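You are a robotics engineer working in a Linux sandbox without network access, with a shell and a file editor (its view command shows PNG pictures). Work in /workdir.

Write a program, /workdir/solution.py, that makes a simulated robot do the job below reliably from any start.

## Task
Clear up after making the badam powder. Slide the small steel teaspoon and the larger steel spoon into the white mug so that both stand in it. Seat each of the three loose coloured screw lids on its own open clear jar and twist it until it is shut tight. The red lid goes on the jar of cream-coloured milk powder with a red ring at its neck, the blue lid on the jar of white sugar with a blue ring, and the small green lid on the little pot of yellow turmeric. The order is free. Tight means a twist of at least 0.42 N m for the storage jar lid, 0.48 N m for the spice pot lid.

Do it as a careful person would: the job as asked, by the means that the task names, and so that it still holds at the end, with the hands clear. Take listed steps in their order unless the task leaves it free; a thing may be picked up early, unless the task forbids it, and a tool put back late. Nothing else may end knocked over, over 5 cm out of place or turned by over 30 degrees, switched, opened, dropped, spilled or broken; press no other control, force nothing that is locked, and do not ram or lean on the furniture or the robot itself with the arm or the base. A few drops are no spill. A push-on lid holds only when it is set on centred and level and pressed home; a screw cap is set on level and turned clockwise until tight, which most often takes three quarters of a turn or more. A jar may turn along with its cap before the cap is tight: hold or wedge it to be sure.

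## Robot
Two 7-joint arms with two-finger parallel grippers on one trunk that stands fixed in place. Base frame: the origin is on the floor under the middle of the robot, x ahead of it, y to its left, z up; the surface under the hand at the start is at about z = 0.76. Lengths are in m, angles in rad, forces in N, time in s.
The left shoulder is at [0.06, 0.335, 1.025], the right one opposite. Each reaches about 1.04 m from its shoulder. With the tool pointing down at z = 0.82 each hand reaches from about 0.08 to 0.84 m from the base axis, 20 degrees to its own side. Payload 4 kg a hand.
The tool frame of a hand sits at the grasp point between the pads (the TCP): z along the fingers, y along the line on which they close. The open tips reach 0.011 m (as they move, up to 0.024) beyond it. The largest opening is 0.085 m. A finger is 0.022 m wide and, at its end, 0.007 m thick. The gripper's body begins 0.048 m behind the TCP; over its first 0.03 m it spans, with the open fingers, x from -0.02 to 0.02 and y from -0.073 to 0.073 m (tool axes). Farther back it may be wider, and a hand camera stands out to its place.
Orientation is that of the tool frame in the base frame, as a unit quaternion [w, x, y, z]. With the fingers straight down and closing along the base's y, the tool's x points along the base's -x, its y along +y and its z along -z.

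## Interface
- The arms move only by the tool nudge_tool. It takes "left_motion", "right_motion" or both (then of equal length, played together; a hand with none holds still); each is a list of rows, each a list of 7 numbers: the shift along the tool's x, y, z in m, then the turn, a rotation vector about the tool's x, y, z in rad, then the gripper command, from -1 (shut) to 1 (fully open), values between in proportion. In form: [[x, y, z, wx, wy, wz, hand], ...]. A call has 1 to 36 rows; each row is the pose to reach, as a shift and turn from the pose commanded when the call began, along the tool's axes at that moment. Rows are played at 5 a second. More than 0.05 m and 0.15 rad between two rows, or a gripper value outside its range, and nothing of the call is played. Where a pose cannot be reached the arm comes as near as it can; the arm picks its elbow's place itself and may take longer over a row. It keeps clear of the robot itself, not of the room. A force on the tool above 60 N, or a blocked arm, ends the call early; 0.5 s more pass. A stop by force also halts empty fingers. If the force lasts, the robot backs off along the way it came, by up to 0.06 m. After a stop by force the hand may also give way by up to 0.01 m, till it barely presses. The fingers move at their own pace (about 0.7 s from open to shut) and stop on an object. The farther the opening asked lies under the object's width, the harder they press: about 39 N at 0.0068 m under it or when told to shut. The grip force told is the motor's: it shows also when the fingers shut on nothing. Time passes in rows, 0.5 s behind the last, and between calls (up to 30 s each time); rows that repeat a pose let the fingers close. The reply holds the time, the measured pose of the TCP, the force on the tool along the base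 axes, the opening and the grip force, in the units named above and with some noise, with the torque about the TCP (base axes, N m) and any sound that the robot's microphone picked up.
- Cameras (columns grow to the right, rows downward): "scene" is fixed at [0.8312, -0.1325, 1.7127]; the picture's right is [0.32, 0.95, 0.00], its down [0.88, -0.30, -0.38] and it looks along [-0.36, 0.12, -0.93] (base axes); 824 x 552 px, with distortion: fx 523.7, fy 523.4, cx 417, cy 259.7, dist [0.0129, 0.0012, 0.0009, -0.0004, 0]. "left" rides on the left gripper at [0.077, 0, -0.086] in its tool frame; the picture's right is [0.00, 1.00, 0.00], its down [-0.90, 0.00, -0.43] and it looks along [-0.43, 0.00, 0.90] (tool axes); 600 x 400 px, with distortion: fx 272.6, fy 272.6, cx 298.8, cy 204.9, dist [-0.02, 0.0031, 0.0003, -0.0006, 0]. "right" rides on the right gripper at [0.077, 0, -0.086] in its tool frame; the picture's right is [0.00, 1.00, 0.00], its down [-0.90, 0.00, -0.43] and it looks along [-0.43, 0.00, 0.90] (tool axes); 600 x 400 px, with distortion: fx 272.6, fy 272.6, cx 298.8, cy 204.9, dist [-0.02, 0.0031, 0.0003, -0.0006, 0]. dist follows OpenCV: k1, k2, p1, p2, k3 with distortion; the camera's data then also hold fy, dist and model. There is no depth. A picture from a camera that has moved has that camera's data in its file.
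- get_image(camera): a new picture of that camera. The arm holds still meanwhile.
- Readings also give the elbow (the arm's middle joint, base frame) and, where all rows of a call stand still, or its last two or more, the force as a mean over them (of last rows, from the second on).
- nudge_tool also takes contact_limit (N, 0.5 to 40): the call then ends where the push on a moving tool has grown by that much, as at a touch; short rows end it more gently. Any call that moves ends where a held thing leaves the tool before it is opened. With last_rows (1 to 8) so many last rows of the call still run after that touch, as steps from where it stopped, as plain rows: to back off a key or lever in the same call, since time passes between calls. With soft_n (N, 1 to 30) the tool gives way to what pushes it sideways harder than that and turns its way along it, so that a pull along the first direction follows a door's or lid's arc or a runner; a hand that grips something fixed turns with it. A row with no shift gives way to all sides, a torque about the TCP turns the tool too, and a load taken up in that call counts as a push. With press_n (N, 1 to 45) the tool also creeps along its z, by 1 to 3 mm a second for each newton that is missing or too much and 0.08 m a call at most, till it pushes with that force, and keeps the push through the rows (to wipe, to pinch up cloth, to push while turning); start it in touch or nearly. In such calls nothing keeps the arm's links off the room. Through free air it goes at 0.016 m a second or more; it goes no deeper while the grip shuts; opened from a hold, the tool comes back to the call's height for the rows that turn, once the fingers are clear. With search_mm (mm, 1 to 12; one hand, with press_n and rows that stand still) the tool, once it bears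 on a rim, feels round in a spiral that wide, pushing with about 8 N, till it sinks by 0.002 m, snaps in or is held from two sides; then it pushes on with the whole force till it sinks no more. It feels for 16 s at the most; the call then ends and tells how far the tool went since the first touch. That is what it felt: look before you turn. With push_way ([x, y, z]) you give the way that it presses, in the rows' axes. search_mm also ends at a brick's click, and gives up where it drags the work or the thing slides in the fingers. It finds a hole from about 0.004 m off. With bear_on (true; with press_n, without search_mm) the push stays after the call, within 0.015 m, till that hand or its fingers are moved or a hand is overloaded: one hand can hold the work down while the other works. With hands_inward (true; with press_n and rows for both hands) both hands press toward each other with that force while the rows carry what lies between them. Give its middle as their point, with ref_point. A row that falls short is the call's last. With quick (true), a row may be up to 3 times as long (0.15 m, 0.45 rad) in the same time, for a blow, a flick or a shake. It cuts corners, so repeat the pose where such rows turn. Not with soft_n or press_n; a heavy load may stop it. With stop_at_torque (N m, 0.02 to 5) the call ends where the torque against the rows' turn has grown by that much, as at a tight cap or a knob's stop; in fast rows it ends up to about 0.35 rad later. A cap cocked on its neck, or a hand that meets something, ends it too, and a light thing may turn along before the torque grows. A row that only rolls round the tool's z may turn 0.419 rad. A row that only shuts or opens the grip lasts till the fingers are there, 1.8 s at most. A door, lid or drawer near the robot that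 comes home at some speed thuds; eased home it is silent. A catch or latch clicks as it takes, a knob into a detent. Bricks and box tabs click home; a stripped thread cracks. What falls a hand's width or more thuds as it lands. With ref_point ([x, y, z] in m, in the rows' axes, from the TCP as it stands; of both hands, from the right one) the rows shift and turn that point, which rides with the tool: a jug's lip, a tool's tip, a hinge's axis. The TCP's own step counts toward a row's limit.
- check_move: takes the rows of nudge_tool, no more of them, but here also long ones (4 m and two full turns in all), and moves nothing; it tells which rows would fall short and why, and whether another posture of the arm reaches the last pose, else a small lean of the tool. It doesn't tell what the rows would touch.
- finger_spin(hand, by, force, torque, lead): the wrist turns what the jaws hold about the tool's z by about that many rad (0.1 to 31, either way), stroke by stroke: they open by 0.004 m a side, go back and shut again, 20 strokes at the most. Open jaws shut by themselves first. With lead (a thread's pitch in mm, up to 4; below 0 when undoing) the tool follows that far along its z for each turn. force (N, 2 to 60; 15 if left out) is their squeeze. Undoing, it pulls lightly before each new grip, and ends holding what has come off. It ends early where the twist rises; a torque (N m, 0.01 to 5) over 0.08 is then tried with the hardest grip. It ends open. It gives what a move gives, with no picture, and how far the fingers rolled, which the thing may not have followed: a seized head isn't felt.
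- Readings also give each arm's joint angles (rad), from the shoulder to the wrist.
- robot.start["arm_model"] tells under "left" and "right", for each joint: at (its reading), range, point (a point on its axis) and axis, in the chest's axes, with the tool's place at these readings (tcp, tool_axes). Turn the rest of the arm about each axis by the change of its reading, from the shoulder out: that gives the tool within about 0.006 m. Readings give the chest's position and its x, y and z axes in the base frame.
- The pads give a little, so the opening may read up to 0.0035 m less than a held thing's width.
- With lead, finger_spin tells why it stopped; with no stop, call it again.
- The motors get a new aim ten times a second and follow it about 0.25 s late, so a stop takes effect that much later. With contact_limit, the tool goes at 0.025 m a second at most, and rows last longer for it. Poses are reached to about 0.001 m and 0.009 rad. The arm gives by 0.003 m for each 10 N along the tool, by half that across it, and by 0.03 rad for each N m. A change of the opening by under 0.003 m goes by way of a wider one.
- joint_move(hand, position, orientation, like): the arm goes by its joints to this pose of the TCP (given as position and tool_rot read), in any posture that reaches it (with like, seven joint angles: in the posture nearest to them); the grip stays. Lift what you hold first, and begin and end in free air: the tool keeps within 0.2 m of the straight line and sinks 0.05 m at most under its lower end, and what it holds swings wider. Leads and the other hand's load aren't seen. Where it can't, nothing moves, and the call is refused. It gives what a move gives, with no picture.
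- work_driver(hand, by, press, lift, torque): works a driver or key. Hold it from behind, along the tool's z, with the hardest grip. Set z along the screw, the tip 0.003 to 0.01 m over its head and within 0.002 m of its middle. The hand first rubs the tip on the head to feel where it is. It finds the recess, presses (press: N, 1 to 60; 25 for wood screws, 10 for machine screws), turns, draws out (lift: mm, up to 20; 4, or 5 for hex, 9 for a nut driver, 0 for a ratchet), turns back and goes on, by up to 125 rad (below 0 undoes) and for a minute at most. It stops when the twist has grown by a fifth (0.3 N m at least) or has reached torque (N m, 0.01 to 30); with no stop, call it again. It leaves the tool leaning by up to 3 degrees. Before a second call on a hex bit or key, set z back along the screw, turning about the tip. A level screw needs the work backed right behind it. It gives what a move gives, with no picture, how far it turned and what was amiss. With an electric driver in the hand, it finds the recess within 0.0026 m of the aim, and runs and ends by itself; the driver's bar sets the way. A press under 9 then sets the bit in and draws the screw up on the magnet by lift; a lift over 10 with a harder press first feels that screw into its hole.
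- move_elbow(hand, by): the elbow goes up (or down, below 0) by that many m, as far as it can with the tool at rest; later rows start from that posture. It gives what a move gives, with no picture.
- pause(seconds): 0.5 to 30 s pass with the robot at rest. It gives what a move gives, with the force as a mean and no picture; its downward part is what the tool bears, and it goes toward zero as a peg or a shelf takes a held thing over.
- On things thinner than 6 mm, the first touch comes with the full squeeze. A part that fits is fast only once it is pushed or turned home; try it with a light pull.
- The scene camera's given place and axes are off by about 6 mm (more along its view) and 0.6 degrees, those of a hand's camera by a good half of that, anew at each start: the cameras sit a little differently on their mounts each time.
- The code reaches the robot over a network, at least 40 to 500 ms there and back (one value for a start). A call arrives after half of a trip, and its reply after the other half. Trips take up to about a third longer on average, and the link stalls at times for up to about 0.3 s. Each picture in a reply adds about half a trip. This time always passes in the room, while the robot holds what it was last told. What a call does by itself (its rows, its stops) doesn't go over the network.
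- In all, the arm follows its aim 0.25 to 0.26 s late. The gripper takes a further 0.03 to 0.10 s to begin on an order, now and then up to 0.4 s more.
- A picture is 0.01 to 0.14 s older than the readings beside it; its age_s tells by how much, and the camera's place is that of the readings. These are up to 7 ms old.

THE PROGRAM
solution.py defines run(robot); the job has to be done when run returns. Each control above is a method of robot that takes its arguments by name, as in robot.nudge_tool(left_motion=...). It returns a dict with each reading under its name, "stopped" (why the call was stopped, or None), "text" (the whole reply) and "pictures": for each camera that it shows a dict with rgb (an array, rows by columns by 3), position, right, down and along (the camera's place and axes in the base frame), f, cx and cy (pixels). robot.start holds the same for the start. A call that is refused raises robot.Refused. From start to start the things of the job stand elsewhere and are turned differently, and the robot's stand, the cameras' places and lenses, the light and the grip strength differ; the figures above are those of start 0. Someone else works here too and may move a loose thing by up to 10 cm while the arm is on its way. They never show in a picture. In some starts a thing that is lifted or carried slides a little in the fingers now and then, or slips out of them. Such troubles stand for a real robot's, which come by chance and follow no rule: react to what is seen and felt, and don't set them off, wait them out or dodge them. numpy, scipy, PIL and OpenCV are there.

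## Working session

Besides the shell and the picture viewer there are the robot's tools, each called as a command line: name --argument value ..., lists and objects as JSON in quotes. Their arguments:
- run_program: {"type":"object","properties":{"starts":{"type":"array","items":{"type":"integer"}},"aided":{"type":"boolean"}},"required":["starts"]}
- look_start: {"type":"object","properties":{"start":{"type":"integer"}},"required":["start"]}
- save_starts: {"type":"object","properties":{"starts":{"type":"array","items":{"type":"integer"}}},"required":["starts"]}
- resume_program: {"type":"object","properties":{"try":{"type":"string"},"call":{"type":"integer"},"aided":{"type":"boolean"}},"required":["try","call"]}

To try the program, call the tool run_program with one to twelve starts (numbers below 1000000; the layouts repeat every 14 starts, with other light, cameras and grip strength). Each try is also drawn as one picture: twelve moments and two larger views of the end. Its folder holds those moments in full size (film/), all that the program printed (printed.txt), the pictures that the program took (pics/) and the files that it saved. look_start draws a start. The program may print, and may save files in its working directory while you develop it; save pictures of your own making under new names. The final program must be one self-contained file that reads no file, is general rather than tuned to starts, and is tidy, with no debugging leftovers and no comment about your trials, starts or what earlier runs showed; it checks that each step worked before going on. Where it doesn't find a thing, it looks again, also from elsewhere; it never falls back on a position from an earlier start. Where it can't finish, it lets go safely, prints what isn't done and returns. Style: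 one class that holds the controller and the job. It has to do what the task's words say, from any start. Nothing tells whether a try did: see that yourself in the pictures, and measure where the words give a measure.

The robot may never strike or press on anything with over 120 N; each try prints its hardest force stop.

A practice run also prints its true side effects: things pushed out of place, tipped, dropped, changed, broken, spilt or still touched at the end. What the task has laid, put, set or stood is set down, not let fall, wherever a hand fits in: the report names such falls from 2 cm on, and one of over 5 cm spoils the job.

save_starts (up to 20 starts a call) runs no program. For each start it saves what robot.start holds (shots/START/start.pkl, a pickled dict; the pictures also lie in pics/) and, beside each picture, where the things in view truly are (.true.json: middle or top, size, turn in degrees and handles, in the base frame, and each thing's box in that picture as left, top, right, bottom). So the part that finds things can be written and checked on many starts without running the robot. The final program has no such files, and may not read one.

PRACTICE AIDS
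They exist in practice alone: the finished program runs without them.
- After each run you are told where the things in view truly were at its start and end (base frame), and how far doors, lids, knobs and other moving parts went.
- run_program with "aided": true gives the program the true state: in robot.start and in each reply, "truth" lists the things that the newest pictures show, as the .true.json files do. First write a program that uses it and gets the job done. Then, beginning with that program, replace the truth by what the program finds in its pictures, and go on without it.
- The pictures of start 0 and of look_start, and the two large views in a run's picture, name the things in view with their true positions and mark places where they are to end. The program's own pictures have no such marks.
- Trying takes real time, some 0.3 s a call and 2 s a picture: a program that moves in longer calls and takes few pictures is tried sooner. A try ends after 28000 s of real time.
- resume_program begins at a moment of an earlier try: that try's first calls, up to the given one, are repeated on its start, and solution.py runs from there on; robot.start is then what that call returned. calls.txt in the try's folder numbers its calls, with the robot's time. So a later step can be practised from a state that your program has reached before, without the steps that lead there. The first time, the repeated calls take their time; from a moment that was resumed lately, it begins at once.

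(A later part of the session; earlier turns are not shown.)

```bash
cd /workdir; cat src/b_motion.py src/c_see.py
```

```text
class ClearUp:
    """The controller and the job. A step that fails raises RuntimeError."""

    def __init__(self, robot):
        self.robot = robot
        self.state = robot.start
        self.arms = {hand: self.read_arm(hand) for hand in OTHER}
        self.opening = dict.fromkeys(OTHER, FULL_OPEN)
        self.aim = {hand: self.measured(hand) for hand in OTHER}
        self.mount = {hand: np.zeros(6) for hand in OTHER}
        self.place = {}
        self.load = {}
        self.done = set()

    # ------------------------------------------------------------ kinematics

    def read_arm(self, hand):
        model = self.robot.start["arm_model"][hand]
        chest = np.array(self.robot.start["chest position"])
        axis = np.array(model["axis"])
        axis /= np.linalg.norm(axis, axis=1, keepdims=True)
        limits = np.array(model["range"]) + [0.1, -0.1]
        limits[3, 0] = 0.3
        return Record(at=np.array(model["at"]), low=limits[:, 0], high=limits[:, 1], axis=axis,
                      cross=np.cross(np.eye(3), axis[:, None]), point=np.array(model["point"]) + chest,
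                      tcp=np.array(model["tcp"]) + chest, axes=np.array(model["tool_axes"]).T)

    def chain(self, hand, q):
        """Tool position and axes, and each joint's point and axis, for arrays of joint angles."""
        arm = self.arms[hand]
        turn, shift = np.broadcast_to(np.eye(3), q.shape[:-1] + (3, 3)), 0.0
        points, spins = [], []
        for i, cross in enumerate(arm.cross):
            points.append(turn @ arm.point[i] + shift)
            spins.append(turn @ arm.axis[i])
            angle = (q[..., i] - arm.at[i])[..., None, None]
            turn = turn @ (np.eye(3) + np.sin(angle) * cross + (1 - np.cos(angle)) * (cross @ cross))
            shift = points[-1] - turn @ arm.point[i]
        return turn @ arm.tcp + shift, turn @ arm.axes, np.stack(points, -2), np.stack(spins, -2)

    def solve(self, hand, q, poses, steps):
        """Least joint motion from each q to each pose, and whether it gets there."""
        arm = self.arms[hand]
        goal = attitude(poses[:, 3], poses[:, 4])
        for _ in range(steps):
            tcp, axes, points, spins = self.chain(hand, q)
            error = np.c_[poses[:, :3] - tcp, 0.15 * np.cross(axes, goal, axis=1).sum(2)]
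            reached = (np.linalg.norm(error, axis=1) < 5e-4) & ((axes * goal).sum((1, 2)) > 2)
            jacobian = np.concatenate([np.cross(spins, tcp[:, None] - points), 0.3 * spins], 2)
            for _ in range(2):
                square = jacobian.transpose(0, 2, 1) @ jacobian + 2e-5 * np.eye(6)
                change = (jacobian @ np.linalg.solve(square, error[..., None]))[..., 0]
                jacobian[((q <= arm.low) & (change < 0)) | ((q >= arm.high) & (change > 0))] = 0
            change /= np.maximum(1, np.abs(change).max(1, keepdims=True) / 0.3)
            q = np.clip(q + change, arm.low, arm.high)
        return q, reached

    def heading(self, hand, point):
        """Direction from a hand's shoulder to a point."""
        away = np.asarray(point)[..., :2] - self.arms[hand].point[1, :2]
        return np.arctan2(away[..., 1], away[..., 0])

    def posture(self, hand, poses, swivel):
        """Joint angles for poses, with the elbow up and swung out by about swivel."""
        sign = self.arms[hand].axis[0, 2]
        heading = self.heading(hand, poses[:, :3] - 0.3 * attitude(poses[:, 3], poses[:, 4])[..., 2])
        roll = wrap(poses[:, 3] - heading)
        q = np.tile([0.0, 0.6, 0.0, 1.5, 0.0, 1.04, 0.0], (len(poses), 1))
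        q[:, 0], q[:, 2] = sign * heading + 0.6 * swivel, -swivel
        q[:, 5] -= poses[:, 4] * np.cos(roll)
        q[:, 6] = np.clip(sign * roll, -2.9, 2.9)
        return self.solve(hand, q, poses, 25)

    # -------------------------------------------------------------- planning

    def obstacles(self, touch=()):
        """The known things as upright cylinders: x, y, radius, height, and 1 if they may be touched."""
        found = [(0.0, 0.0, 0.045, 1.0, 0)]  # the robot's own mast
        for name, place in self.place.items():
            colour, _, kind = name.rpartition(" ")
            if kind == "lid":
                parts = [(place, JARS[colour].lid_radius, LID_HEIGHT)]
            elif kind == "jar":
                parts = [(place, JARS[colour].radius, JARS[colour].rim + SEATED)]
            elif kind == "mug":
                parts = [(place, MUG.radius, MUG.rim)]
                found.append((*place, MUG.handle_reach, MUG.handle_top, 1))
                if "mug" not in touch:
                    parts += [(place, 0.4 * SPOONS[spoon].length, 0.92 * SPOONS[spoon].length)
                              for spoon in SPOONS if spoon in self.done]
            else:
                half = level(place[2])[:2] * (SPOONS[name].length / 2 - 0.01)
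                parts = [(place[:2] + half * s, 0.018 if s > 0.5 else 0.009, 0.015) for s in np.linspace(-1, 1, 9)]
            found += [(*middle, radius, height, name in touch) for middle, radius, height in parts]
        return np.array(found)

    def balls(self, hand, q, shape):
        """The balls that cover a hand and its arm at each row of q, as hand_shape lists them."""
        tcp, axes, points, _ = self.chain(hand, q)
        share = np.linspace(0, 1, 6)[:, None]
        links = [points[:, None, a] * (1 - share) + points[:, None, b] * share for a, b in ((1, 3), (3, 5))]
        on_hand = tcp[:, None] + shape[:, :3] @ axes.transpose(0, 2, 1)
        sizes = np.r_[shape[:, 3:], np.tile([0.056, 0], (12, 1))]
        return np.c_[np.concatenate([on_hand] + links, 1).reshape(-1, 3), np.tile(sizes, (len(q), 1))]

    def other_arm(self, hand):
        other = OTHER[hand]
        return self.balls(other, self.joints(other)[None], hand_shape(self.opening[other]))

    def clearance(self, hand, q, shape, things, other):
        """Least gap, over the rows of q, to the table, the things and the other arm's balls."""
        balls = self.balls(hand, q, shape)
        radii, touches = balls[:, 3:4], balls[:, 4:]
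        beside = cdist(balls[:, :2], things[:, :2]) - things[:, 2]
        above = balls[:, 2:3] - TABLE - things[:, 3]
        gap = np.where((beside > 0) & (above > 0), np.hypot(beside, above), np.maximum(beside, above))
        return min((balls[:, 2:3] - radii - TABLE + touches).min(), (gap - radii + touches * things[:, 4]).min(),
                   (cdist(balls[:, :3], other[:, :3]) - radii - other[:, 3]).min())

    def plan(self, hand, options, shape, touch=(), from_here=False, other=None, least=0.003):
        """The cheapest option whose path the arm can follow without touching anything, or None.

        An option has a cost and a path of poses. It comes back with the joint angles along it.
        """
        swivels = (0.0,) if from_here else (0.0, -0.5, 0.5)
        options = [Record(**vars(option), swivel=swivel, hand=hand) for option in options for swivel in swivels]
        paths = np.array([option.path for option in options])
        if from_here:
            q, able = np.tile(self.joints(hand), (len(paths), 1)), np.ones(len(paths), bool)
            here = np.tile(self.pose(hand, paths[0, 0, 3]), (len(paths), 1, 1))
            paths = np.concatenate([here, paths], 1)
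        else:
            q, able = self.posture(hand, paths[:, 0], np.array([option.swivel for option in options]))
        track, marks = [q], [0]
        for start, end in zip(paths.transpose(1, 0, 2), paths.transpose(1, 0, 2)[1:]):
            steps = int(np.ceil((np.abs(end - start) / [0.04, 0.04, 0.03, 0.3, 0.2]).max())) or 1
            for i in range(1, steps + 1):
                q = q.copy()
                if able.any():
                    q[able], able[able] = self.solve(hand, q[able], (start + (end - start) * i / steps)[able], 5)
                track.append(q)
            marks.append(len(track) - 1)
        track = np.stack(track, 1)
        things, other, best = self.obstacles(touch), self.other_arm(hand) if other is None else other, None
        for i in sorted(np.flatnonzero(able), key=lambda i: options[i].cost):
            option = options[i]
            if best and option.cost >= best.cost:
                break
            option.q, option.marks = track[i], marks
            option.gap = self.clearance(hand, track[i, int(from_here):], shape, things, other)
            room = np.minimum(track[i] - self.arms[hand].low, self.arms[hand].high - track[i]).min()
            option.cost += 120 * max(0.0, 0.018 - option.gap) + 3 * max(0.0, 0.25 - room) + 0.2 * abs(option.swivel)
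            if option.gap >= least and (not best or option.cost < best.cost):
                best = option
        return best

    # ---------------------------------------------------------------- moving

    def joints(self, hand):
        return np.array(self.state[hand + "_joint angles"])

    def measured(self, hand):
        w, x, y, z = self.state[hand + "_tool_rot"]
        return np.array(self.state[hand + "_position"]), Rotation.from_quat([x, y, z, w]).as_matrix()

    def pose(self, hand, near_yaw=0.0):
        """The pose that a hand is aimed at, with its yaw within half a turn of near_yaw."""
        position, axes = self.aim[hand]
        yaw = near_yaw + wrap(np.arctan2(axes[0, 1], -axes[1, 1]) - near_yaw)
        return np.r_[position, yaw, np.arctan2(axes[2, 0], -axes[2, 2])]

    def command(self, name, **arguments):
        try:
            self.state = getattr(self.robot, name)(**arguments)
        except self.robot.Refused as refusal:
            raise RuntimeError(f"{name} was refused: {refusal}") from None
        return self.state["stopped"]

    def move(self, hand, *path, step=0.04, turn=0.13, rest=0, **feel):
        """Go through poses in straight lines. Returns True if a stop asked for in feel ended it."""
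        poses = [self.pose(hand, path[0][3])]
        for goal in path:
            span = goal - poses[-1]
            count = int(np.ceil(max(np.linalg.norm(span[:3]) / step, np.linalg.norm(span[3:]) / turn))) or 1
            poses += [goal - span * (count - i) / count for i in range(1, count + 1)]
        poses = poses[1:] + [poses[-1]] * rest
        grip = 2 * self.opening[hand] / FULL_OPEN - 1
        for first in range(0, len(poses), 36):
            origin, axes = self.aim[hand]
            rows = []
            for pose in poses[first:first + 36]:
                self.aim[hand] = pose[:3], attitude(*pose[3:])
                turned = Rotation.from_matrix(axes.T @ self.aim[hand][1]).as_rotvec()
                rows.append(np.r_[(pose[:3] - origin) @ axes, turned, grip].tolist())
            try:
                stopped = self.command("nudge_tool", **{hand + "_motion": rows}, **feel)
            except RuntimeError:
                self.aim[hand] = origin, axes
                raise
            position, axes = self.measured(hand)
            astray = (np.linalg.norm(position - self.aim[hand][0]) > 0.015
                      or np.trace(axes.T @ self.aim[hand][1]) < 2.97)
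            if stopped or astray or "press_n" in feel:
                self.aim[hand] = position, axes
            if stopped and "asked" in stopped:
                return True
            if stopped or astray:
                raise RuntimeError(f"the {hand} hand stopped short: {stopped}")
        return False

    def settle(self, hand, pose):
        """Go to a pose, and take out what the readings show to be left."""
        self.move(hand, pose, step=0.02, rest=2)
        for _ in range(3):
            if np.linalg.norm(self.measured(hand)[0] - pose[:3]) < 0.0004:
                break
            self.aim[hand] = self.measured(hand)
            self.move(hand, pose, rest=1)

    def set_grip(self, hand, opening):
        """Open or shut the fingers; returns the opening that they come to."""
        self.opening[hand] = opening
        self.move(hand, self.pose(hand))
        return self.state[hand + "_opening"]

    def travel(self, hand, goal, load=()):
        """Go through free air to the posture goal, over whatever stands between."""
        start = self.joints(hand)
        if np.abs(goal - start).max() < 0.05:
            return
        shape, things, other = hand_shape(self.opening[hand], load), self.obstacles(), self.other_arm(hand)
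        routes = [[goal]] + [[start + (goal - start) * share - np.eye(7)[1] * lift, goal]
                             for lift in (0.2, 0.45) for share in (0.5, 0.15, 0.85)]
        gaps = [self.clearance(hand, np.concatenate([np.linspace(a, b, 16)[1:] for a, b in
                                                     zip([start] + route, route)]), shape, things, other)
                for route in routes]
        if max(gaps) < 0.003:
            raise RuntimeError(f"there is no free way for the {hand} arm")
        wanted = min(0.03, max(gaps) - 0.003)
        for q in next(route for route, gap in zip(routes, gaps) if gap >= wanted):
            position, axes = self.chain(hand, q)[:2]
            x, y, z, w = Rotation.from_matrix(axes).as_quat().tolist()
            stopped = self.command("joint_move", hand=hand, position=position.tolist(),
                                   orientation=[w, x, y, z], like=q.tolist())
            self.aim[hand] = self.measured(hand)
            if stopped:
                raise RuntimeError(f"the {hand} arm stopped on its way: {stopped}")

    def withdraw(self, hand, touch=()):
        """Back a hand out along its fingers, then bring it up to the transit height."""
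        here = self.pose(hand)
        if here[2] > TRANSIT - 0.01:
            return
        inward = -level(self.heading(hand, here))
        options = []
        for back, pull, steepen in itertools.product((0.04, 0.025, 0.06), (0.0, 0.04, 0.08), (0.0, 0.3, 0.6)):
            out = shifted(here, -back * attitude(*here[3:])[:, 2])
            top = at_height(shifted(out, pull * inward), max(TRANSIT, out[2]))
            top[4] -= steepen * np.clip(here[4], -1, 1)
            half = (out + top) / 2
            half[4] = (out[4] + 2 * top[4]) / 3
            options.append(Record(cost=10 * abs(back - 0.04) + 4 * pull + steepen / 2, path=[out, half, top]))
        way = self.plan(hand, options, hand_shape(self.opening[hand]), touch, from_here=True, least=-1) or options[0]
        self.move(hand, way.path[0], step=0.02)
        self.move(hand, *way.path[1:])

    def park_posture(self, hand):
        """Beside the robot, out of the other arm's way and of the scene camera's view."""
        shoulder = self.arms[hand].point[1]
        pose = np.array([[shoulder[0] + 0.25, shoulder[1] * 1.35, 1.06, 0.0, 0.25]])
        return self.posture(hand, pose, np.zeros(1))[0][0]

    def park(self, hand):
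        self.withdraw(hand)
        self.travel(hand, self.park_posture(hand))

    # ---------------------------------------------------------------- seeing

    def calibration_plan(self, hand):
        """Poses that show one lid to a hand's camera from two heights and from opposite sides."""
        options = []
        for colour, first, low in itertools.product(JARS, (1.6, 2.2, 1.0), (0.85, 0.9)):
            if colour + " lid" in self.place:
                lid = np.r_[self.place[colour + " lid"], 0.0]
                yaw = self.heading(hand, lid) + first
                views = [(0.04, TRANSIT, yaw), (0.0, low, yaw), (0.04, low, yaw - 1.55), (0.0, low, yaw - 3.1),
                         (-0.04, TRANSIT, yaw - 3.1)]
                path = [np.r_[lid - aside * level(a + 0.8) + z * UP, a, 0.0] for aside, z, a in views]
                away = np.linalg.norm(lid[:2] - self.arms[hand].point[1, :2])
                options.append(Record(cost=5 * away + 10 * low + abs(first - 1.6) / 2 + (colour == "green"), path=path))
        return self.plan(hand, options, hand_shape(FULL_OPEN), least=0.015) if options else None
```

```bash
cd /workdir; cat src/d_job.py dev/aided.py dev/build.sh
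```

```text
    # ------------------------------------------------------------- any thing

    def still_there(self, hand, name):
        """Look at a thing from a hand; False if it lies too far off for the plan that is in hand."""
        before = self.place[name]
        self.find(hand, name)
        change = self.place[name] - before
        return np.linalg.norm(change[:2]) < MOVED and np.all(np.abs(wrap(change[2:])) < 0.15)

    def reach_for(self, name, make_plan, hover):
        """Bring an open hand to hover over a thing, planning anew whenever the thing has moved."""
        for _ in range(5):
            plan = make_plan(name)
            if not plan:
                raise RuntimeError(f"no way was found to handle the {name}")
            self.park(OTHER[plan.hand])
            self.withdraw(plan.hand)
            self.opening[plan.hand] = FULL_OPEN
            self.travel(plan.hand, plan.q[0])
            self.move(plan.hand, at_height(plan.path[0], (plan.path[0][2] + plan.path[1][2] + hover) / 2), rest=1)
            if self.still_there(plan.hand, name):
                self.move(plan.hand, shifted(plan.path[1], UP * hover), step=0.03, rest=1)
                if self.still_there(plan.hand, name):
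                    return plan
        raise RuntimeError(f"the {name} does not stay in place")

    def holds(self, hand, thinnest):
        return self.state[hand + "_opening"] > thinnest and self.state[hand + "_grasp_force"] > 5

    def put_back(self, hand):
        """Set what a hand still holds down where it was taken from, and let go."""
        load = self.load.pop(hand, None)
        if load and self.holds(hand, load.thinnest):
            here = self.pose(hand, load.taken[3])
            if here[2] < load.lifted[2]:
                self.move(hand, at_height(here, load.lifted[2]), step=0.02)
            if load.posture is not None:
                self.travel(hand, load.posture, load.balls)
            self.move(hand, load.lifted, shifted(load.taken, UP * 0.03), step=0.03)
            self.move(hand, shifted(load.taken, -UP * 0.004), contact_limit=3)
            self.set_grip(hand, load.opening)
        elif self.opening[hand] == SHUT:
            self.set_grip(hand, load.opening if load else FULL_OPEN)

    # ------------------------------------------------------------------ lids

    @staticmethod
    def lid_on_tool(jar, pitch):
        """Where the middle of a lid's top lies, in tool axes, when it is gripped at a pitch."""
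        grip = pinch_pose(UP * 0.0015, 0.0, pitch, 2 * jar.lid_radius)
        return (UP * LID_HEIGHT - grip[:3]) @ attitude(0.0, pitch)

    def seat_point(self, colour):
        """The middle of a lid's top when it sits on its jar."""
        return np.r_[self.place[colour + " jar"], TABLE + JARS[colour].rim + SEATED]

    def plan_capping(self, hand, colour, pitches, holding=False):
        """How a hand fetches a lid, shows its jar to the camera, seats it and turns one stroke.

        A far jar takes a leaning hand and shorter strokes.
        """
        jar, seat = JARS[colour], self.seat_point(colour)
        options = []
        for pitch, sweep, middle in itertools.product(pitches, (2.7, 1.8, 1.3), (0.0, -0.5, 0.5)):
            on_tool = self.lid_on_tool(jar, pitch)
            yaw = self.heading(hand, seat) + middle + sweep / 2
            aside = np.r_[(seat - (0.045 + jar.lid_radius) * level(yaw))[:2], TABLE + CARRY]
            view = pose_for(aside, yaw, pitch, on_tool)
            stroke = [pose_for(seat, yaw - sweep * share, pitch, on_tool) for share in (0, 0.5, 1)]
            capping = [view, shifted(stroke[0], UP * 0.025), *stroke, shifted(stroke[-1], UP * 0.02)]
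            for pick_turn in (0.0,) if holding else (0.0, -0.6, 0.6, -1.2, 1.2, -1.9, -2.6):
                fetch = []
                if not holding:
                    lid = np.r_[self.place[colour + " lid"], TABLE + LID_HEIGHT]
                    grip = pose_for(lid, yaw + pick_turn, pitch, on_tool)
                    fetch = [at_height(grip, TRANSIT), grip, at_height(grip, view[2])]
                cost = 4 * pitch + 0.5 * (2.7 - sweep) + 0.4 * abs(middle) + 0.15 * abs(pick_turn)
                options.append(Record(cost=cost, path=fetch + capping, view=view, yaw=yaw, pitch=pitch, sweep=sweep))
        plan = self.plan(hand, options, hand_shape(jar.opening), [colour + " lid", colour + " jar"], holding)
        if plan:
            plan.hold = self.plan_hold(colour, plan)
        return plan if plan and plan.hold else None

    def plan_hold(self, colour, capping):
        """How the free hand comes in from the side and pinches the jar under the capping hand."""
        jar, hand = JARS[colour], OTHER[capping.hand]
        axis = np.r_[self.place[colour + " jar"], TABLE + jar.hold_height]
        options = []
        swings = (0, -0.08, 0.08, -0.16, 0.16, -0.26, 0.26, -0.4, 0.4, -0.6, 0.6)
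        for swing, steep, lane in itertools.product(swings, (0.0, 0.25), (0.0, -0.035, 0.035)):
            yaw, pitch = self.heading(hand, axis) + swing, jar.hold_pitch
            legs = [(0.15, lane, TRANSIT - axis[2], 0.95 - steep), (0.115, lane, 0.075, 1.15 - steep),
                    (0.075, 0.6 * lane, 0.012, pitch - 0.1 - steep / 2), (0.045, 0.0, 0.0, pitch),
                    (jar.hold_short, 0.0, 0.0, pitch)]
            path = [np.r_[axis - short * level(yaw) + side * level(yaw + np.pi / 2) + rise * UP, yaw, lean]
                    for short, side, rise, lean in legs]
            options.append(Record(cost=1.5 * abs(swing) + steep + 10 * abs(lane), path=path))
        stroke = capping.q[capping.marks[-4]:capping.marks[-2] + 1]
        capper = self.balls(capping.hand, stroke, hand_shape(2 * jar.lid_radius))
        return self.plan(hand, options, hand_shape(jar.opening), [colour + " jar", colour + " lid"], other=capper)

    def plan_lid(self, name):
        """The better hand's plan for a lid, with an upright hand if either can do it so."""
        colour = name.split()[0]
        for pitches in ((0.0,), (0.1, 0.2), (0.3, 0.4, 0.5)):
            plans = [plan for plan in (self.plan_capping(hand, colour, pitches) for hand in OTHER) if plan]
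            if plans:
                return min(plans, key=lambda plan: plan.cost + plan.hold.cost)
        return None

    def take_lid(self, colour):
        jar, name = JARS[colour], colour + " lid"
        plan = self.reach_for(name, self.plan_lid, hover=0.045)
        hand = plan.hand
        top = np.r_[self.place[name], TABLE + LID_HEIGHT]
        grip = pose_for(top, plan.path[1][3], plan.pitch, self.lid_on_tool(jar, plan.pitch))
        self.opening[hand] = jar.opening
        self.settle(hand, shifted(grip, UP * 0.022))
        self.move(hand, grip, contact_limit=4)
        if self.measured(hand)[0][2] > grip[2] + 0.004:
            raise RuntimeError(f"the fingers landed on the {name}")
        lifted = at_height(grip, plan.view[2])
        self.load[hand] = Record(taken=grip, lifted=lifted, opening=jar.opening, posture=None,
                                 thinnest=2 * jar.lid_radius - 0.008)
        self.set_grip(hand, SHUT)
        if not self.holds(hand, self.load[hand].thinnest):
            raise RuntimeError(f"the fingers missed the {name}")
        del self.place[name]
        self.move(hand, shifted(grip, UP * 0.01), lifted, step=0.025)
        return plan

    def seat_lid(self, colour, plan):
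        """Set the held lid level on its jar's neck. Returns the plan, the tool's pitch and the lid in tool axes."""
        hand = plan.hand
        for _ in range(5):
            self.move(hand, at_height(self.pose(hand), plan.view[2]), step=0.025)
            self.move(hand, plan.view, step=0.03, rest=2)
            if not self.holds(hand, self.load[hand].thinnest):
                raise RuntimeError(f"the {colour} lid has left the fingers")
            if not self.still_there(hand, colour + " jar"):
                plan = self.plan_capping(hand, colour, (plan.pitch,), holding=True)
                if not plan:
                    raise RuntimeError(f"the {colour} jar has moved out of this hand's reach")
                continue
            on_tool, pitch = self.find_held_lid(hand, colour, plan.pitch)
            seat = self.seat_point(colour)
            self.move(hand, at_height(pose_for(seat, plan.yaw, pitch, on_tool), plan.path[-5][2]), step=0.02)
            for _ in range(4):
                pose = pose_for(seat, plan.yaw, pitch, on_tool)
                self.settle(hand, shifted(pose, UP * 0.012))
                if not self.move(hand, shifted(pose, -UP * 0.005), contact_limit=3):
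                    break
                self.move(hand, self.pose(hand), rest=2, **self.pressing(hand, 6))
                position, axes = self.measured(hand)
                top = position + axes @ on_tool
                if top[2] < seat[2] + 0.0035:
                    self.place[colour + " jar"] = top[:2]
                    return plan, pitch, on_tool
                # The lid bears on the rim, and the tilting torque points to the side where it does.
                toward = np.cross(UP, self.state[hand + "_wrist_torque"])
                seat = seat + 0.0012 * toward / (np.linalg.norm(toward) + 1e-9)
                self.move(hand, shifted(self.pose(hand), UP * 0.005))
        raise RuntimeError(f"the {colour} lid does not seat on its jar")

    def pressing(self, hand, force):
        """Arguments of a move that keeps a push straight down."""
        return dict(press_n=force, push_way=(-UP @ self.aim[hand][1]).tolist())

    def hold_jar(self, colour, plan):
        hold = self.plan_hold(colour, plan) or plan.hold
        hand, jar = hold.hand, JARS[colour]
        self.opening[hand] = jar.opening
        self.travel(hand, hold.q[0])
        self.move(hand, *hold.path[:3], step=0.03)
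        self.settle(hand, hold.path[3])
        self.move(hand, hold.path[4], contact_limit=4)
        self.set_grip(hand, SHUT)
        if not self.holds(hand, 2 * jar.radius - 0.02):
            raise RuntimeError(f"the fingers missed the {colour} jar")

    def twist(self, hand):
        """The torque with which a hand turns clockwise, seen from above."""
        return self.state[hand + "_wrist_torque"][2]

    def screw_lid(self, colour, plan, pitch, on_tool):
        """Turn the seated lid clockwise, stroke by stroke, until the twist says that it is tight."""
        hand, jar = plan.hand, JARS[colour]
        turned, snug, steps = 0.0, False, 0
        yaw, end = plan.yaw, plan.yaw - plan.sweep
        while turned < 4 * np.pi and steps < 24:
            position, axes = self.aim[hand]
            top = position + axes @ on_tool
            if yaw < end + 0.04:
                yaw, pitch, on_tool = plan.yaw, plan.pitch, self.lid_on_tool(jar, plan.pitch)
                self.regrip_lid(hand, jar, [pose_for(top, a, pitch, on_tool) for a in np.linspace(end, yaw, 7)])
                continue
            if snug:
                more = np.clip((jar.twist - self.twist(hand)) / 2.4, 0.025, 0.12)
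                self.move(hand, pose_for(top, yaw - more, pitch, on_tool), turn=0.045, rest=2)
                steps += 1
            else:
                arc = [pose_for(top, a, pitch, on_tool) for a in np.arange(end, yaw - 0.01, 0.1)[::-1]]
                snug = self.move(hand, *arc, stop_at_torque=0.2, **self.pressing(hand, 5))
            now = self.pose(hand, yaw - 1)[3]
            turned, yaw = turned + yaw - now, now
            if snug and self.twist(hand) >= jar.twist:
                return turned
        raise RuntimeError(f"the {colour} lid does not come tight")

    def regrip_lid(self, hand, jar, arc):
        """Let go of a lid, turn back over it along an arc of grip poses, and take it again."""
        self.set_grip(hand, jar.opening)
        self.move(hand, *[shifted(pose, UP * 0.018) for pose in arc], turn=0.145)
        self.settle(hand, shifted(arc[-1], UP * 0.018))
        self.move(hand, arc[-1], contact_limit=4)
        self.set_grip(hand, SHUT)
        if not self.holds(hand, 2 * jar.lid_radius - 0.008) or self.measured(hand)[0][2] > arc[-1][2] + 0.004:
            raise RuntimeError("the fingers did not get hold of the lid again")

    def close_jar(self, colour):
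        jar = JARS[colour]
        plan, pitch, on_tool = self.seat_lid(colour, self.take_lid(colour))
        hand, holder = plan.hand, OTHER[plan.hand]
        self.hold_jar(colour, plan)
        del self.load[hand]
        self.screw_lid(colour, plan, pitch, on_tool)
        self.done.add(colour)
        self.set_grip(hand, jar.opening)
        self.set_grip(holder, jar.opening)
        for arm in (holder, hand):
            self.withdraw(arm, [colour + " jar"])

    # ---------------------------------------------------------------- spoons

    def spoon_grip(self, name, along, lean, askew):
        """The pose that pinches a spoon's handle on the table, the camera on the side of the handle's end."""
        x, y, yaw = self.place[name]
        point = np.array([x, y, TABLE]) + (along - SPOONS[name].length / 2) * level(yaw)
        return pinch_pose(point, yaw + np.pi + askew, lean, SPOON_OPENING)

    @staticmethod
    def spoon_on_tool(name, along, lean):
        """The tip of a held spoon in tool axes, and balls that cover the spoon."""
        spoon = SPOONS[name]
        line = np.array([[along - spoon.length * share, 0, 0.011] for share in (1, 0.85, 0.7, 0.35, 0)])
        line = (line - pinch_pose(np.zeros(3), 0.0, lean, SPOON_OPENING)[:3]) @ attitude(0.0, lean)
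        return line[0], np.c_[line, [0.008, spoon.width / 2, 0.01, 0.008, 0.008]]

    def standing_path(self, name, tip, yaw, pitch):
        """Poses that show the mug to the camera and bring a spoon's tip over its mouth and to its floor."""
        middle, side = np.r_[self.place["mug"], TABLE], SPOONS[name].side * level(yaw + np.pi / 2)
        points = [middle - 0.15 * level(yaw) + UP * CARRY, middle + side / 2 + UP * CARRY,
                  middle + side / 2 + UP * (MUG.rim + 0.015), middle + side - 0.014 * level(yaw) + UP * MUG.floor]
        return [pose_for(point, yaw, pitch, tip) for point in points]

    def plan_standing(self, hand, name, along, lean):
        tip, balls = self.spoon_on_tool(name, along, lean)
        options = []
        for swing, slant in itertools.product((0, -0.25, 0.25, -0.5, 0.5, -0.8, 0.8), (0.3, 0.18, 0.42)):
            yaw, pitch = self.heading(hand, self.place["mug"]) + swing, np.pi / 2 - slant + lean
            path = self.standing_path(name, tip, yaw, pitch)
            path.append(shifted(path[-1], -0.04 * attitude(yaw, pitch)[:, 2]))
            options.append(Record(cost=abs(swing) + 3 * abs(slant - 0.3), path=path, tip=tip, balls=balls))
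        return self.plan(hand, options, hand_shape(0.02, balls), ["mug"])

    def plan_spoon(self, name):
        """A grip on a spoon, by either hand, with which it can also be stood in the mug."""
        best = None
        for lean, hand in itertools.product((0.0, -0.2, 0.2, -0.35, 0.35), OTHER):
            if best and best.cost < 4 * abs(lean) + 0.8:
                break
            options = []
            for (rank, along), askew in itertools.product(enumerate(SPOONS[name].grips),
                                                          (0.0, -0.2, 0.2, -0.4, 0.4, -0.6, 0.6)):
                grip = self.spoon_grip(name, along, lean, askew)
                options.append(Record(cost=4 * abs(lean) + 0.4 * rank + 3 * abs(askew), along=along, lean=lean,
                                      askew=askew, path=[at_height(grip, TRANSIT + 0.02), grip]))
            plan = self.plan(hand, options, hand_shape(SPOON_OPENING), [name])
            standing = plan and self.plan_standing(hand, name, plan.along, lean)
            if standing:
                plan.cost += standing.cost
                best = plan if not best or plan.cost < best.cost else best
        return best

    def take_spoon(self, name):
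        plan = self.reach_for(name, self.plan_spoon, hover=0.11)
        hand, grip = plan.hand, self.spoon_grip(name, plan.along, plan.lean, plan.askew)
        self.set_grip(hand, SPOON_OPENING)
        self.move(hand, shifted(grip, UP * 0.04), step=0.03)
        self.settle(hand, shifted(grip, UP * 0.018))
        self.move(hand, shifted(grip, -UP * 0.008), contact_limit=2)
        if self.measured(hand)[0][2] > grip[2] + 0.003:
            raise RuntimeError(f"the fingers did not get down beside the {name}")
        self.load[hand] = Record(taken=grip, lifted=at_height(grip, plan.path[0][2]), opening=SPOON_OPENING,
                                 posture=None, thinnest=0.0015,
                                 balls=self.spoon_on_tool(name, plan.along, plan.lean)[1])
        self.set_grip(hand, SHUT)
        del self.place[name]
        self.move(hand, shifted(grip, UP * 0.015), step=0.006)
        if not self.holds(hand, self.load[hand].thinnest):
            raise RuntimeError(f"the fingers missed the {name}")
        self.move(hand, self.load[hand].lifted, step=0.03)
        self.load[hand].posture = self.joints(hand)
        return plan

    def stand_spoon(self, name):
        plan = self.take_spoon(name)
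        hand, load = plan.hand, self.load[plan.hand]
        for _ in range(4):
            standing = self.plan_standing(hand, name, plan.along, plan.lean)
            if not standing:
                raise RuntimeError("this hand cannot reach into the mug")
            self.travel(hand, standing.q[0], load.balls)
            if not self.holds(hand, load.thinnest):
                raise RuntimeError(f"the {name} has left the fingers")
            if not self.still_there(hand, "mug"):
                continue
            _, above, mouth, floor = self.standing_path(name, standing.tip, *standing.path[0][3:])
            self.move(hand, above, shifted(mouth, UP * 0.01), step=0.03, rest=1)
            self.move(hand, mouth, floor, shifted(floor, -UP * 0.012), contact_limit=2)
            if self.measured(hand)[0][2] < floor[2] + 0.025:
                break
            self.move(hand, mouth, above, step=0.02)
        else:
            raise RuntimeError(f"the {name} does not go into the mug")
        del self.load[hand]
        self.set_grip(hand, SPOON_OPENING)
        self.move(hand, self.pose(hand), rest=2)
        self.withdraw(hand, ["mug"])
        self.done.add(name)

    # --------------------------------------------------------- the whole job

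    def let_go(self):
        """Put down or release whatever the hands hold, and bring them clear."""
        for step in (self.put_back, self.park):
            for hand in sorted(OTHER, key=lambda hand: -abs(self.pose(hand)[4])):
                try:
                    step(hand)
                except RuntimeError as trouble:
                    print(f"While clearing the hands: {trouble}.")

    def work(self):
        jobs = ["red", "blue", "teaspoon", "spoon", "green"]
        self.let_go()
        self.survey()
        self.calibrate()
        for job in jobs * 4:
            if job in self.done:
                continue
            try:
                self.survey()
                (self.close_jar if job in JARS else self.stand_spoon)(job)
            except RuntimeError as trouble:
                print(f"Setback: {trouble}.")
            self.let_go()
        for job in jobs:
            if job not in self.done:
                print(f"Not done: the {job} lid is not tight." if job in JARS else f"Not done: the {job} is not in the mug.")


def run(robot):
    ClearUp(robot).work()


import pickle, builtins, time
np.set_printoptions(precision=4, suppress=True, linewidth=200)
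_f = open('dbg.txt', 'w')
def dbg(*a):
    _f.write(' '.join(map(str, a)) + '\n'); _f.flush()
def print(*a):
    dbg('PRINT', *a); builtins.print(*a)

class Logged(ClearUp):
    def __init__(self, robot):
        self.n = 0; self.log = []; self.true = {}; self.focus = []; self.tag = ''
        super().__init__(robot); self.take_truth(robot.start)
    def take_truth(self, r):
        T = r.get('truth') or []
        for kind, nm in (('storage jar', 'jar'), ('storage jar lid', 'lid')):
            L = sorted([t for t in T if t['name'] == kind and 'centre' in t], key=lambda t: t['centre'][1])
            for t in L:
                known = [c for c in ('red', 'blue') if f'{c} {nm}' in self.true]
                c = None
                if len(L) == 2: c = ('red', 'blue')[L.index(t)]
                elif len(known) == 2: c = min(known, key=lambda c: np.linalg.norm(np.array(self.true[f'{c} {nm}']['centre']) - t['centre']))
                else: c = 'red' if t['centre'][1] < 0.1 else 'blue'
                self.true[f'{c} {nm}'] = t
        for t in T:
            n = {'spice pot': 'green jar', 'spice pot lid': 'green lid', 'spoon': 'spoon', 'teaspoon': 'teaspoon'}.get(t['name'])
            if n and 'centre' in t: self.true[n] = t
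            if t['name'] == 'mug' and 'top' in t: self.true['mug'] = dict(t, centre=t['top'], tilt=0)
    def command(self, name, **k):
        try:
            stopped = super().command(name, **k)
        except RuntimeError as e:
            dbg('REFUSED', name, e); raise
        self.n += 1; r = self.state; self.take_truth(r)
        h = k.get('hand') or ('left' if 'left_motion' in k else 'right')
        p = np.array(r[h + '_position']); R = self.measured(h)[1]
        yaw = np.arctan2(R[0, 1], -R[1, 1]); pitch = np.arctan2(R[2, 0], -R[2, 2])
        ex = {a: b for a, b in k.items() if a in ('contact_limit', 'press_n', 'stop_at_torque')}
        line = f"[{self.n}] {r['clock']:.1f} {name[:5]} {h[0]} p={p} y={yaw:.2f} pi={pitch:.2f} F={r[h+'_wrist_force']} T={r[h+'_wrist_torque']} o={r[h+'_opening']} g={r[h+'_grasp_force']} {ex or ''}"
        if name == 'joint_move': line += f" dq={np.abs(np.array(k['like'])-self.joints(h)).max():.2f}"
        for n in self.focus:
            t = self.true.get(n)
            if t: line += f" | {n} {t['centre']} y{t['yaw']} t{t['tilt']}" + (f" in{((np.array(t['centre'])-p)@R*1000).round(0)}" if h in self.load and 'jar' not in n and n != 'mug' else '')
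        if stopped: line += ' STOP ' + stopped[-90:]
        snd = [l for l in r['text'].split('\n') if 'sound' in l.lower() or 'heard' in l.lower()]
        dbg(line, *snd)
        self.log.append((self.n, name, {a: b for a, b in k.items() if 'motion' not in a}, {a: b for a, b in r.items() if a != 'pictures'}))
        return stopped
    def shoot(self, cam, what):
        r = self.robot.get_image(camera=cam); self.n += 1; self.take_truth(r)
        dbg(f'[{self.n}] picture {cam} {what}')
        self.log.append((self.n, 'get_image', dict(camera=cam, what=what), dict(true=dict(self.true), state={a: b for a, b in self.state.items() if a not in ('pictures', 'truth')}, place=dict(self.place))))
        return r['pictures'][cam]
    def close_jar(self, c):
        self.focus = [c + ' lid', c + ' jar']; dbg('=== jar', c); super().close_jar(c)
    def stand_spoon(self, n):
        self.focus = [n, 'mug']; dbg('=== spoon', n); super().stand_spoon(n)
    def screw_lid(self, *a):
        t = super().screw_lid(*a); dbg('turned', t); return t
    def work(self):
        try: super().work()
        finally: pickle.dump(self.log, open('log.pkl', 'wb'))

class Aided(Logged):
    def true_place(self, n):
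        t = self.true[n]
        return np.r_[t['centre'][:2], np.radians(t['yaw'])] if n in SPOONS else np.array(t['centre'][:2])
    def survey(self):
        self.shoot('scene', 'survey')
        for n in self.true:
            if n in self.done or (n.endswith('lid') and n.split()[0] in self.done): continue
            self.place[n] = self.true_place(n)
    def calibrate(self):
        for hand in OTHER:
            plan = self.calibration_plan(hand)
            self.travel(hand, plan.q[0])
            for pose in plan.path:
                self.move(hand, pose, rest=2); self.shoot(hand, 'calibrate')
            self.park(hand)
    def find(self, hand, name):
        self.shoot(hand, name); old = self.place[name]; self.place[name] = self.true_place(name)
        if np.abs(old - self.place[name]).max() > 0.004: dbg('MOVED', name, old, self.place[name])
    def find_held_lid(self, hand, colour, pitch):
        return self.lid_on_tool(JARS[colour], pitch), pitch
    def withdraw(self, hand, touch=()):
        super().withdraw(hand, touch)
        if touch and self.pose(hand)[2] > 0.9 and ('mug' in touch or abs(self.pose(hand)[4]) < 0.3): self.shoot(hand, 'after')

def run(robot):
    Aided(robot).work()
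#!/bin/bash
cd /workdir; cat src/a_head.py src/b_motion.py src/c_see.py src/d_job.py "$@" > solution.py; python3 -m py_compile solution.py && echo built $(wc -l < solution.py)
```

```bash
cd /workdir; ls runs; ls runs/013_start0; ls runs/013_start0/pics | head -100 | tr '\n' ' '; grep -n "picture" runs/013_start0/dbg.txt | tr '\n' ';' | cut -c1-3000; cat dev/cam.py dev/mont.py
```

```text
002_start0
003_start0
004_start3
005_start3
006_start3
007_start3
008_start3
009_start3
010_start17
010_start3
010_start31
011_start4
012_start4
013_start0
calls.txt
dbg.txt
film
film.png
log.pkl
pics
printed.txt
solution.py
000_left.json 000_left.png 000_right.json 000_right.png 000_scene.json 000_scene.png 005_scene.json 005_scene.png 009_left.json 009_left.png 011_left.json 011_left.png 014_left.json 014_left.png 016_left.json 016_left.png 019_left.json 019_left.png 024_right.json 024_right.png 026_right.json 026_right.png 029_right.json 029_right.png 031_right.json 031_right.png 034_right.json 034_right.png 037_scene.json 037_scene.png 041_left.json 041_left.png 043_left.json 043_left.png 055_left.json 055_left.png 117_left.json 117_left.png 122_scene.json 122_scene.png 127_left.json 127_left.png 129_left.json 129_left.png 140_left.json 140_left.png 169_scene.json 169_scene.png 172_left.json 172_left.png 175_left.json 175_left.png 190_scene.json 190_scene.png 193_left.json 193_left.png 195_left.json 195_left.png 208_left.json 208_left.png 216_left.json 216_left.png 218_scene.json 218_scene.png 221_right.json 221_right.png 223_right.json 223_right.png 234_right.json 234_right.png 272_right.json 272_right.png 275_scene.json 275_scene.png 276_scene.json 276_scene.png 279_left.json 279_left.png 281_left.json 281_left.png 295_left.json 295_left.png 303_left.json 303_left.png 305_scene.json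 305_scene.png 306_scene.json 306_scene.png 3:[3] picture scene survey;6:[6] picture left calibrate;8:[8] picture left calibrate;10:[10] picture left calibrate;12:[12] picture left calibrate;14:[14] picture left calibrate;18:[18] picture right calibrate;20:[20] picture right calibrate;22:[22] picture right calibrate;24:[24] picture right calibrate;26:[26] picture right calibrate;28:[28] picture scene survey;32:[31] picture left red lid;34:[33] picture left red lid;44:[43] picture left red jar;96:[94] picture left after;101:[98] picture scene survey;106:[102] picture left blue lid;108:[104] picture left blue lid;118:[114] picture left blue jar;144:[139] picture scene survey;148:[142] picture left teaspoon;150:[144] picture left teaspoon;165:[158] picture scene survey;169:[161] picture left spoon;171:[163] picture left spoon;183:[175] picture left mug;190:[182] picture left after;192:[184] picture scene survey;196:[187] picture right green lid;198:[189] picture right green lid;208:[199] picture right green jar;244:[234] picture right after;247:[237] picture scene survey;250:[238] picture scene survey;254:[241] picture left teaspoon;256:[243] picture left teaspoon;269:[256] picture left mug;276:[263] picture left after;278:[265] picture scene survey;281:[266] picture scene survey;
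import numpy as np, cv2, json
from PIL import Image
np.set_printoptions(precision=4, suppress=True, linewidth=170)
def load(f):
    c=json.load(open(f.replace('.png','.json')))
    for k in ['position','right','down','along','dist']: c[k]=np.array(c[k],float)
    c['rgb']=np.array(Image.open(f).convert('RGB')); return c
def proj(c,P):
    P=np.asarray(P,float); d=P-c['position']
    z=d@c['along']; x=d@c['right']/z; y=d@c['down']/z
    k1,k2,p1,p2,k3=c['dist']; r2=x*x+y*y; s=1+k1*r2+k2*r2*r2+k3*r2**3
    xd=x*s+2*p1*x*y+p2*(r2+2*x*x); yd=y*s+p1*(r2+2*y*y)+2*p2*x*y
    return np.stack([c['f']*xd+c['cx'],c['fy']*yd+c['cy']],-1)
def ray(c,uv):
    K=np.array([[c['f'],0,c['cx']],[0,c['fy'],c['cy']],[0,0,1]])
    n=cv2.undistortPoints(np.asarray(uv,float).reshape(-1,1,2),K,c['dist']).reshape(-1,2)
    return n[:,:1]*c['right']+n[:,1:]*c['down']+c['along']
def plane(c,uv,z):
    r=ray(c,uv); return c['position']+r*((z-c['position'][2])/r[:,2:3])
import sys
from PIL import Image, ImageDraw
def mont(out,files,cols=2,scale=1.0):
    ims=[Image.open(f).convert('RGB') for f in files]
    w=int(max(i.width for i in ims)*scale); h=int(max(i.height for i in ims)*scale)
    rows=(len(ims)+cols-1)//cols
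    M=Image.new('RGB',(w*cols,h*rows))
    for k,(i,f) in enumerate(zip(ims,files)):
        i=i.resize((int(i.width*scale),int(i.height*scale)),Image.LANCZOS)
        ImageDraw.Draw(i).text((3,3),f.split('/')[-1],fill=(255,255,0))
        M.paste(i,((k%cols)*w,(k//cols)*h))
    M.save(out)
if __name__=='__main__':
    mont('/tmp/m.png',sys.argv[3:],int(sys.argv[1]),float(sys.argv[2]))
```

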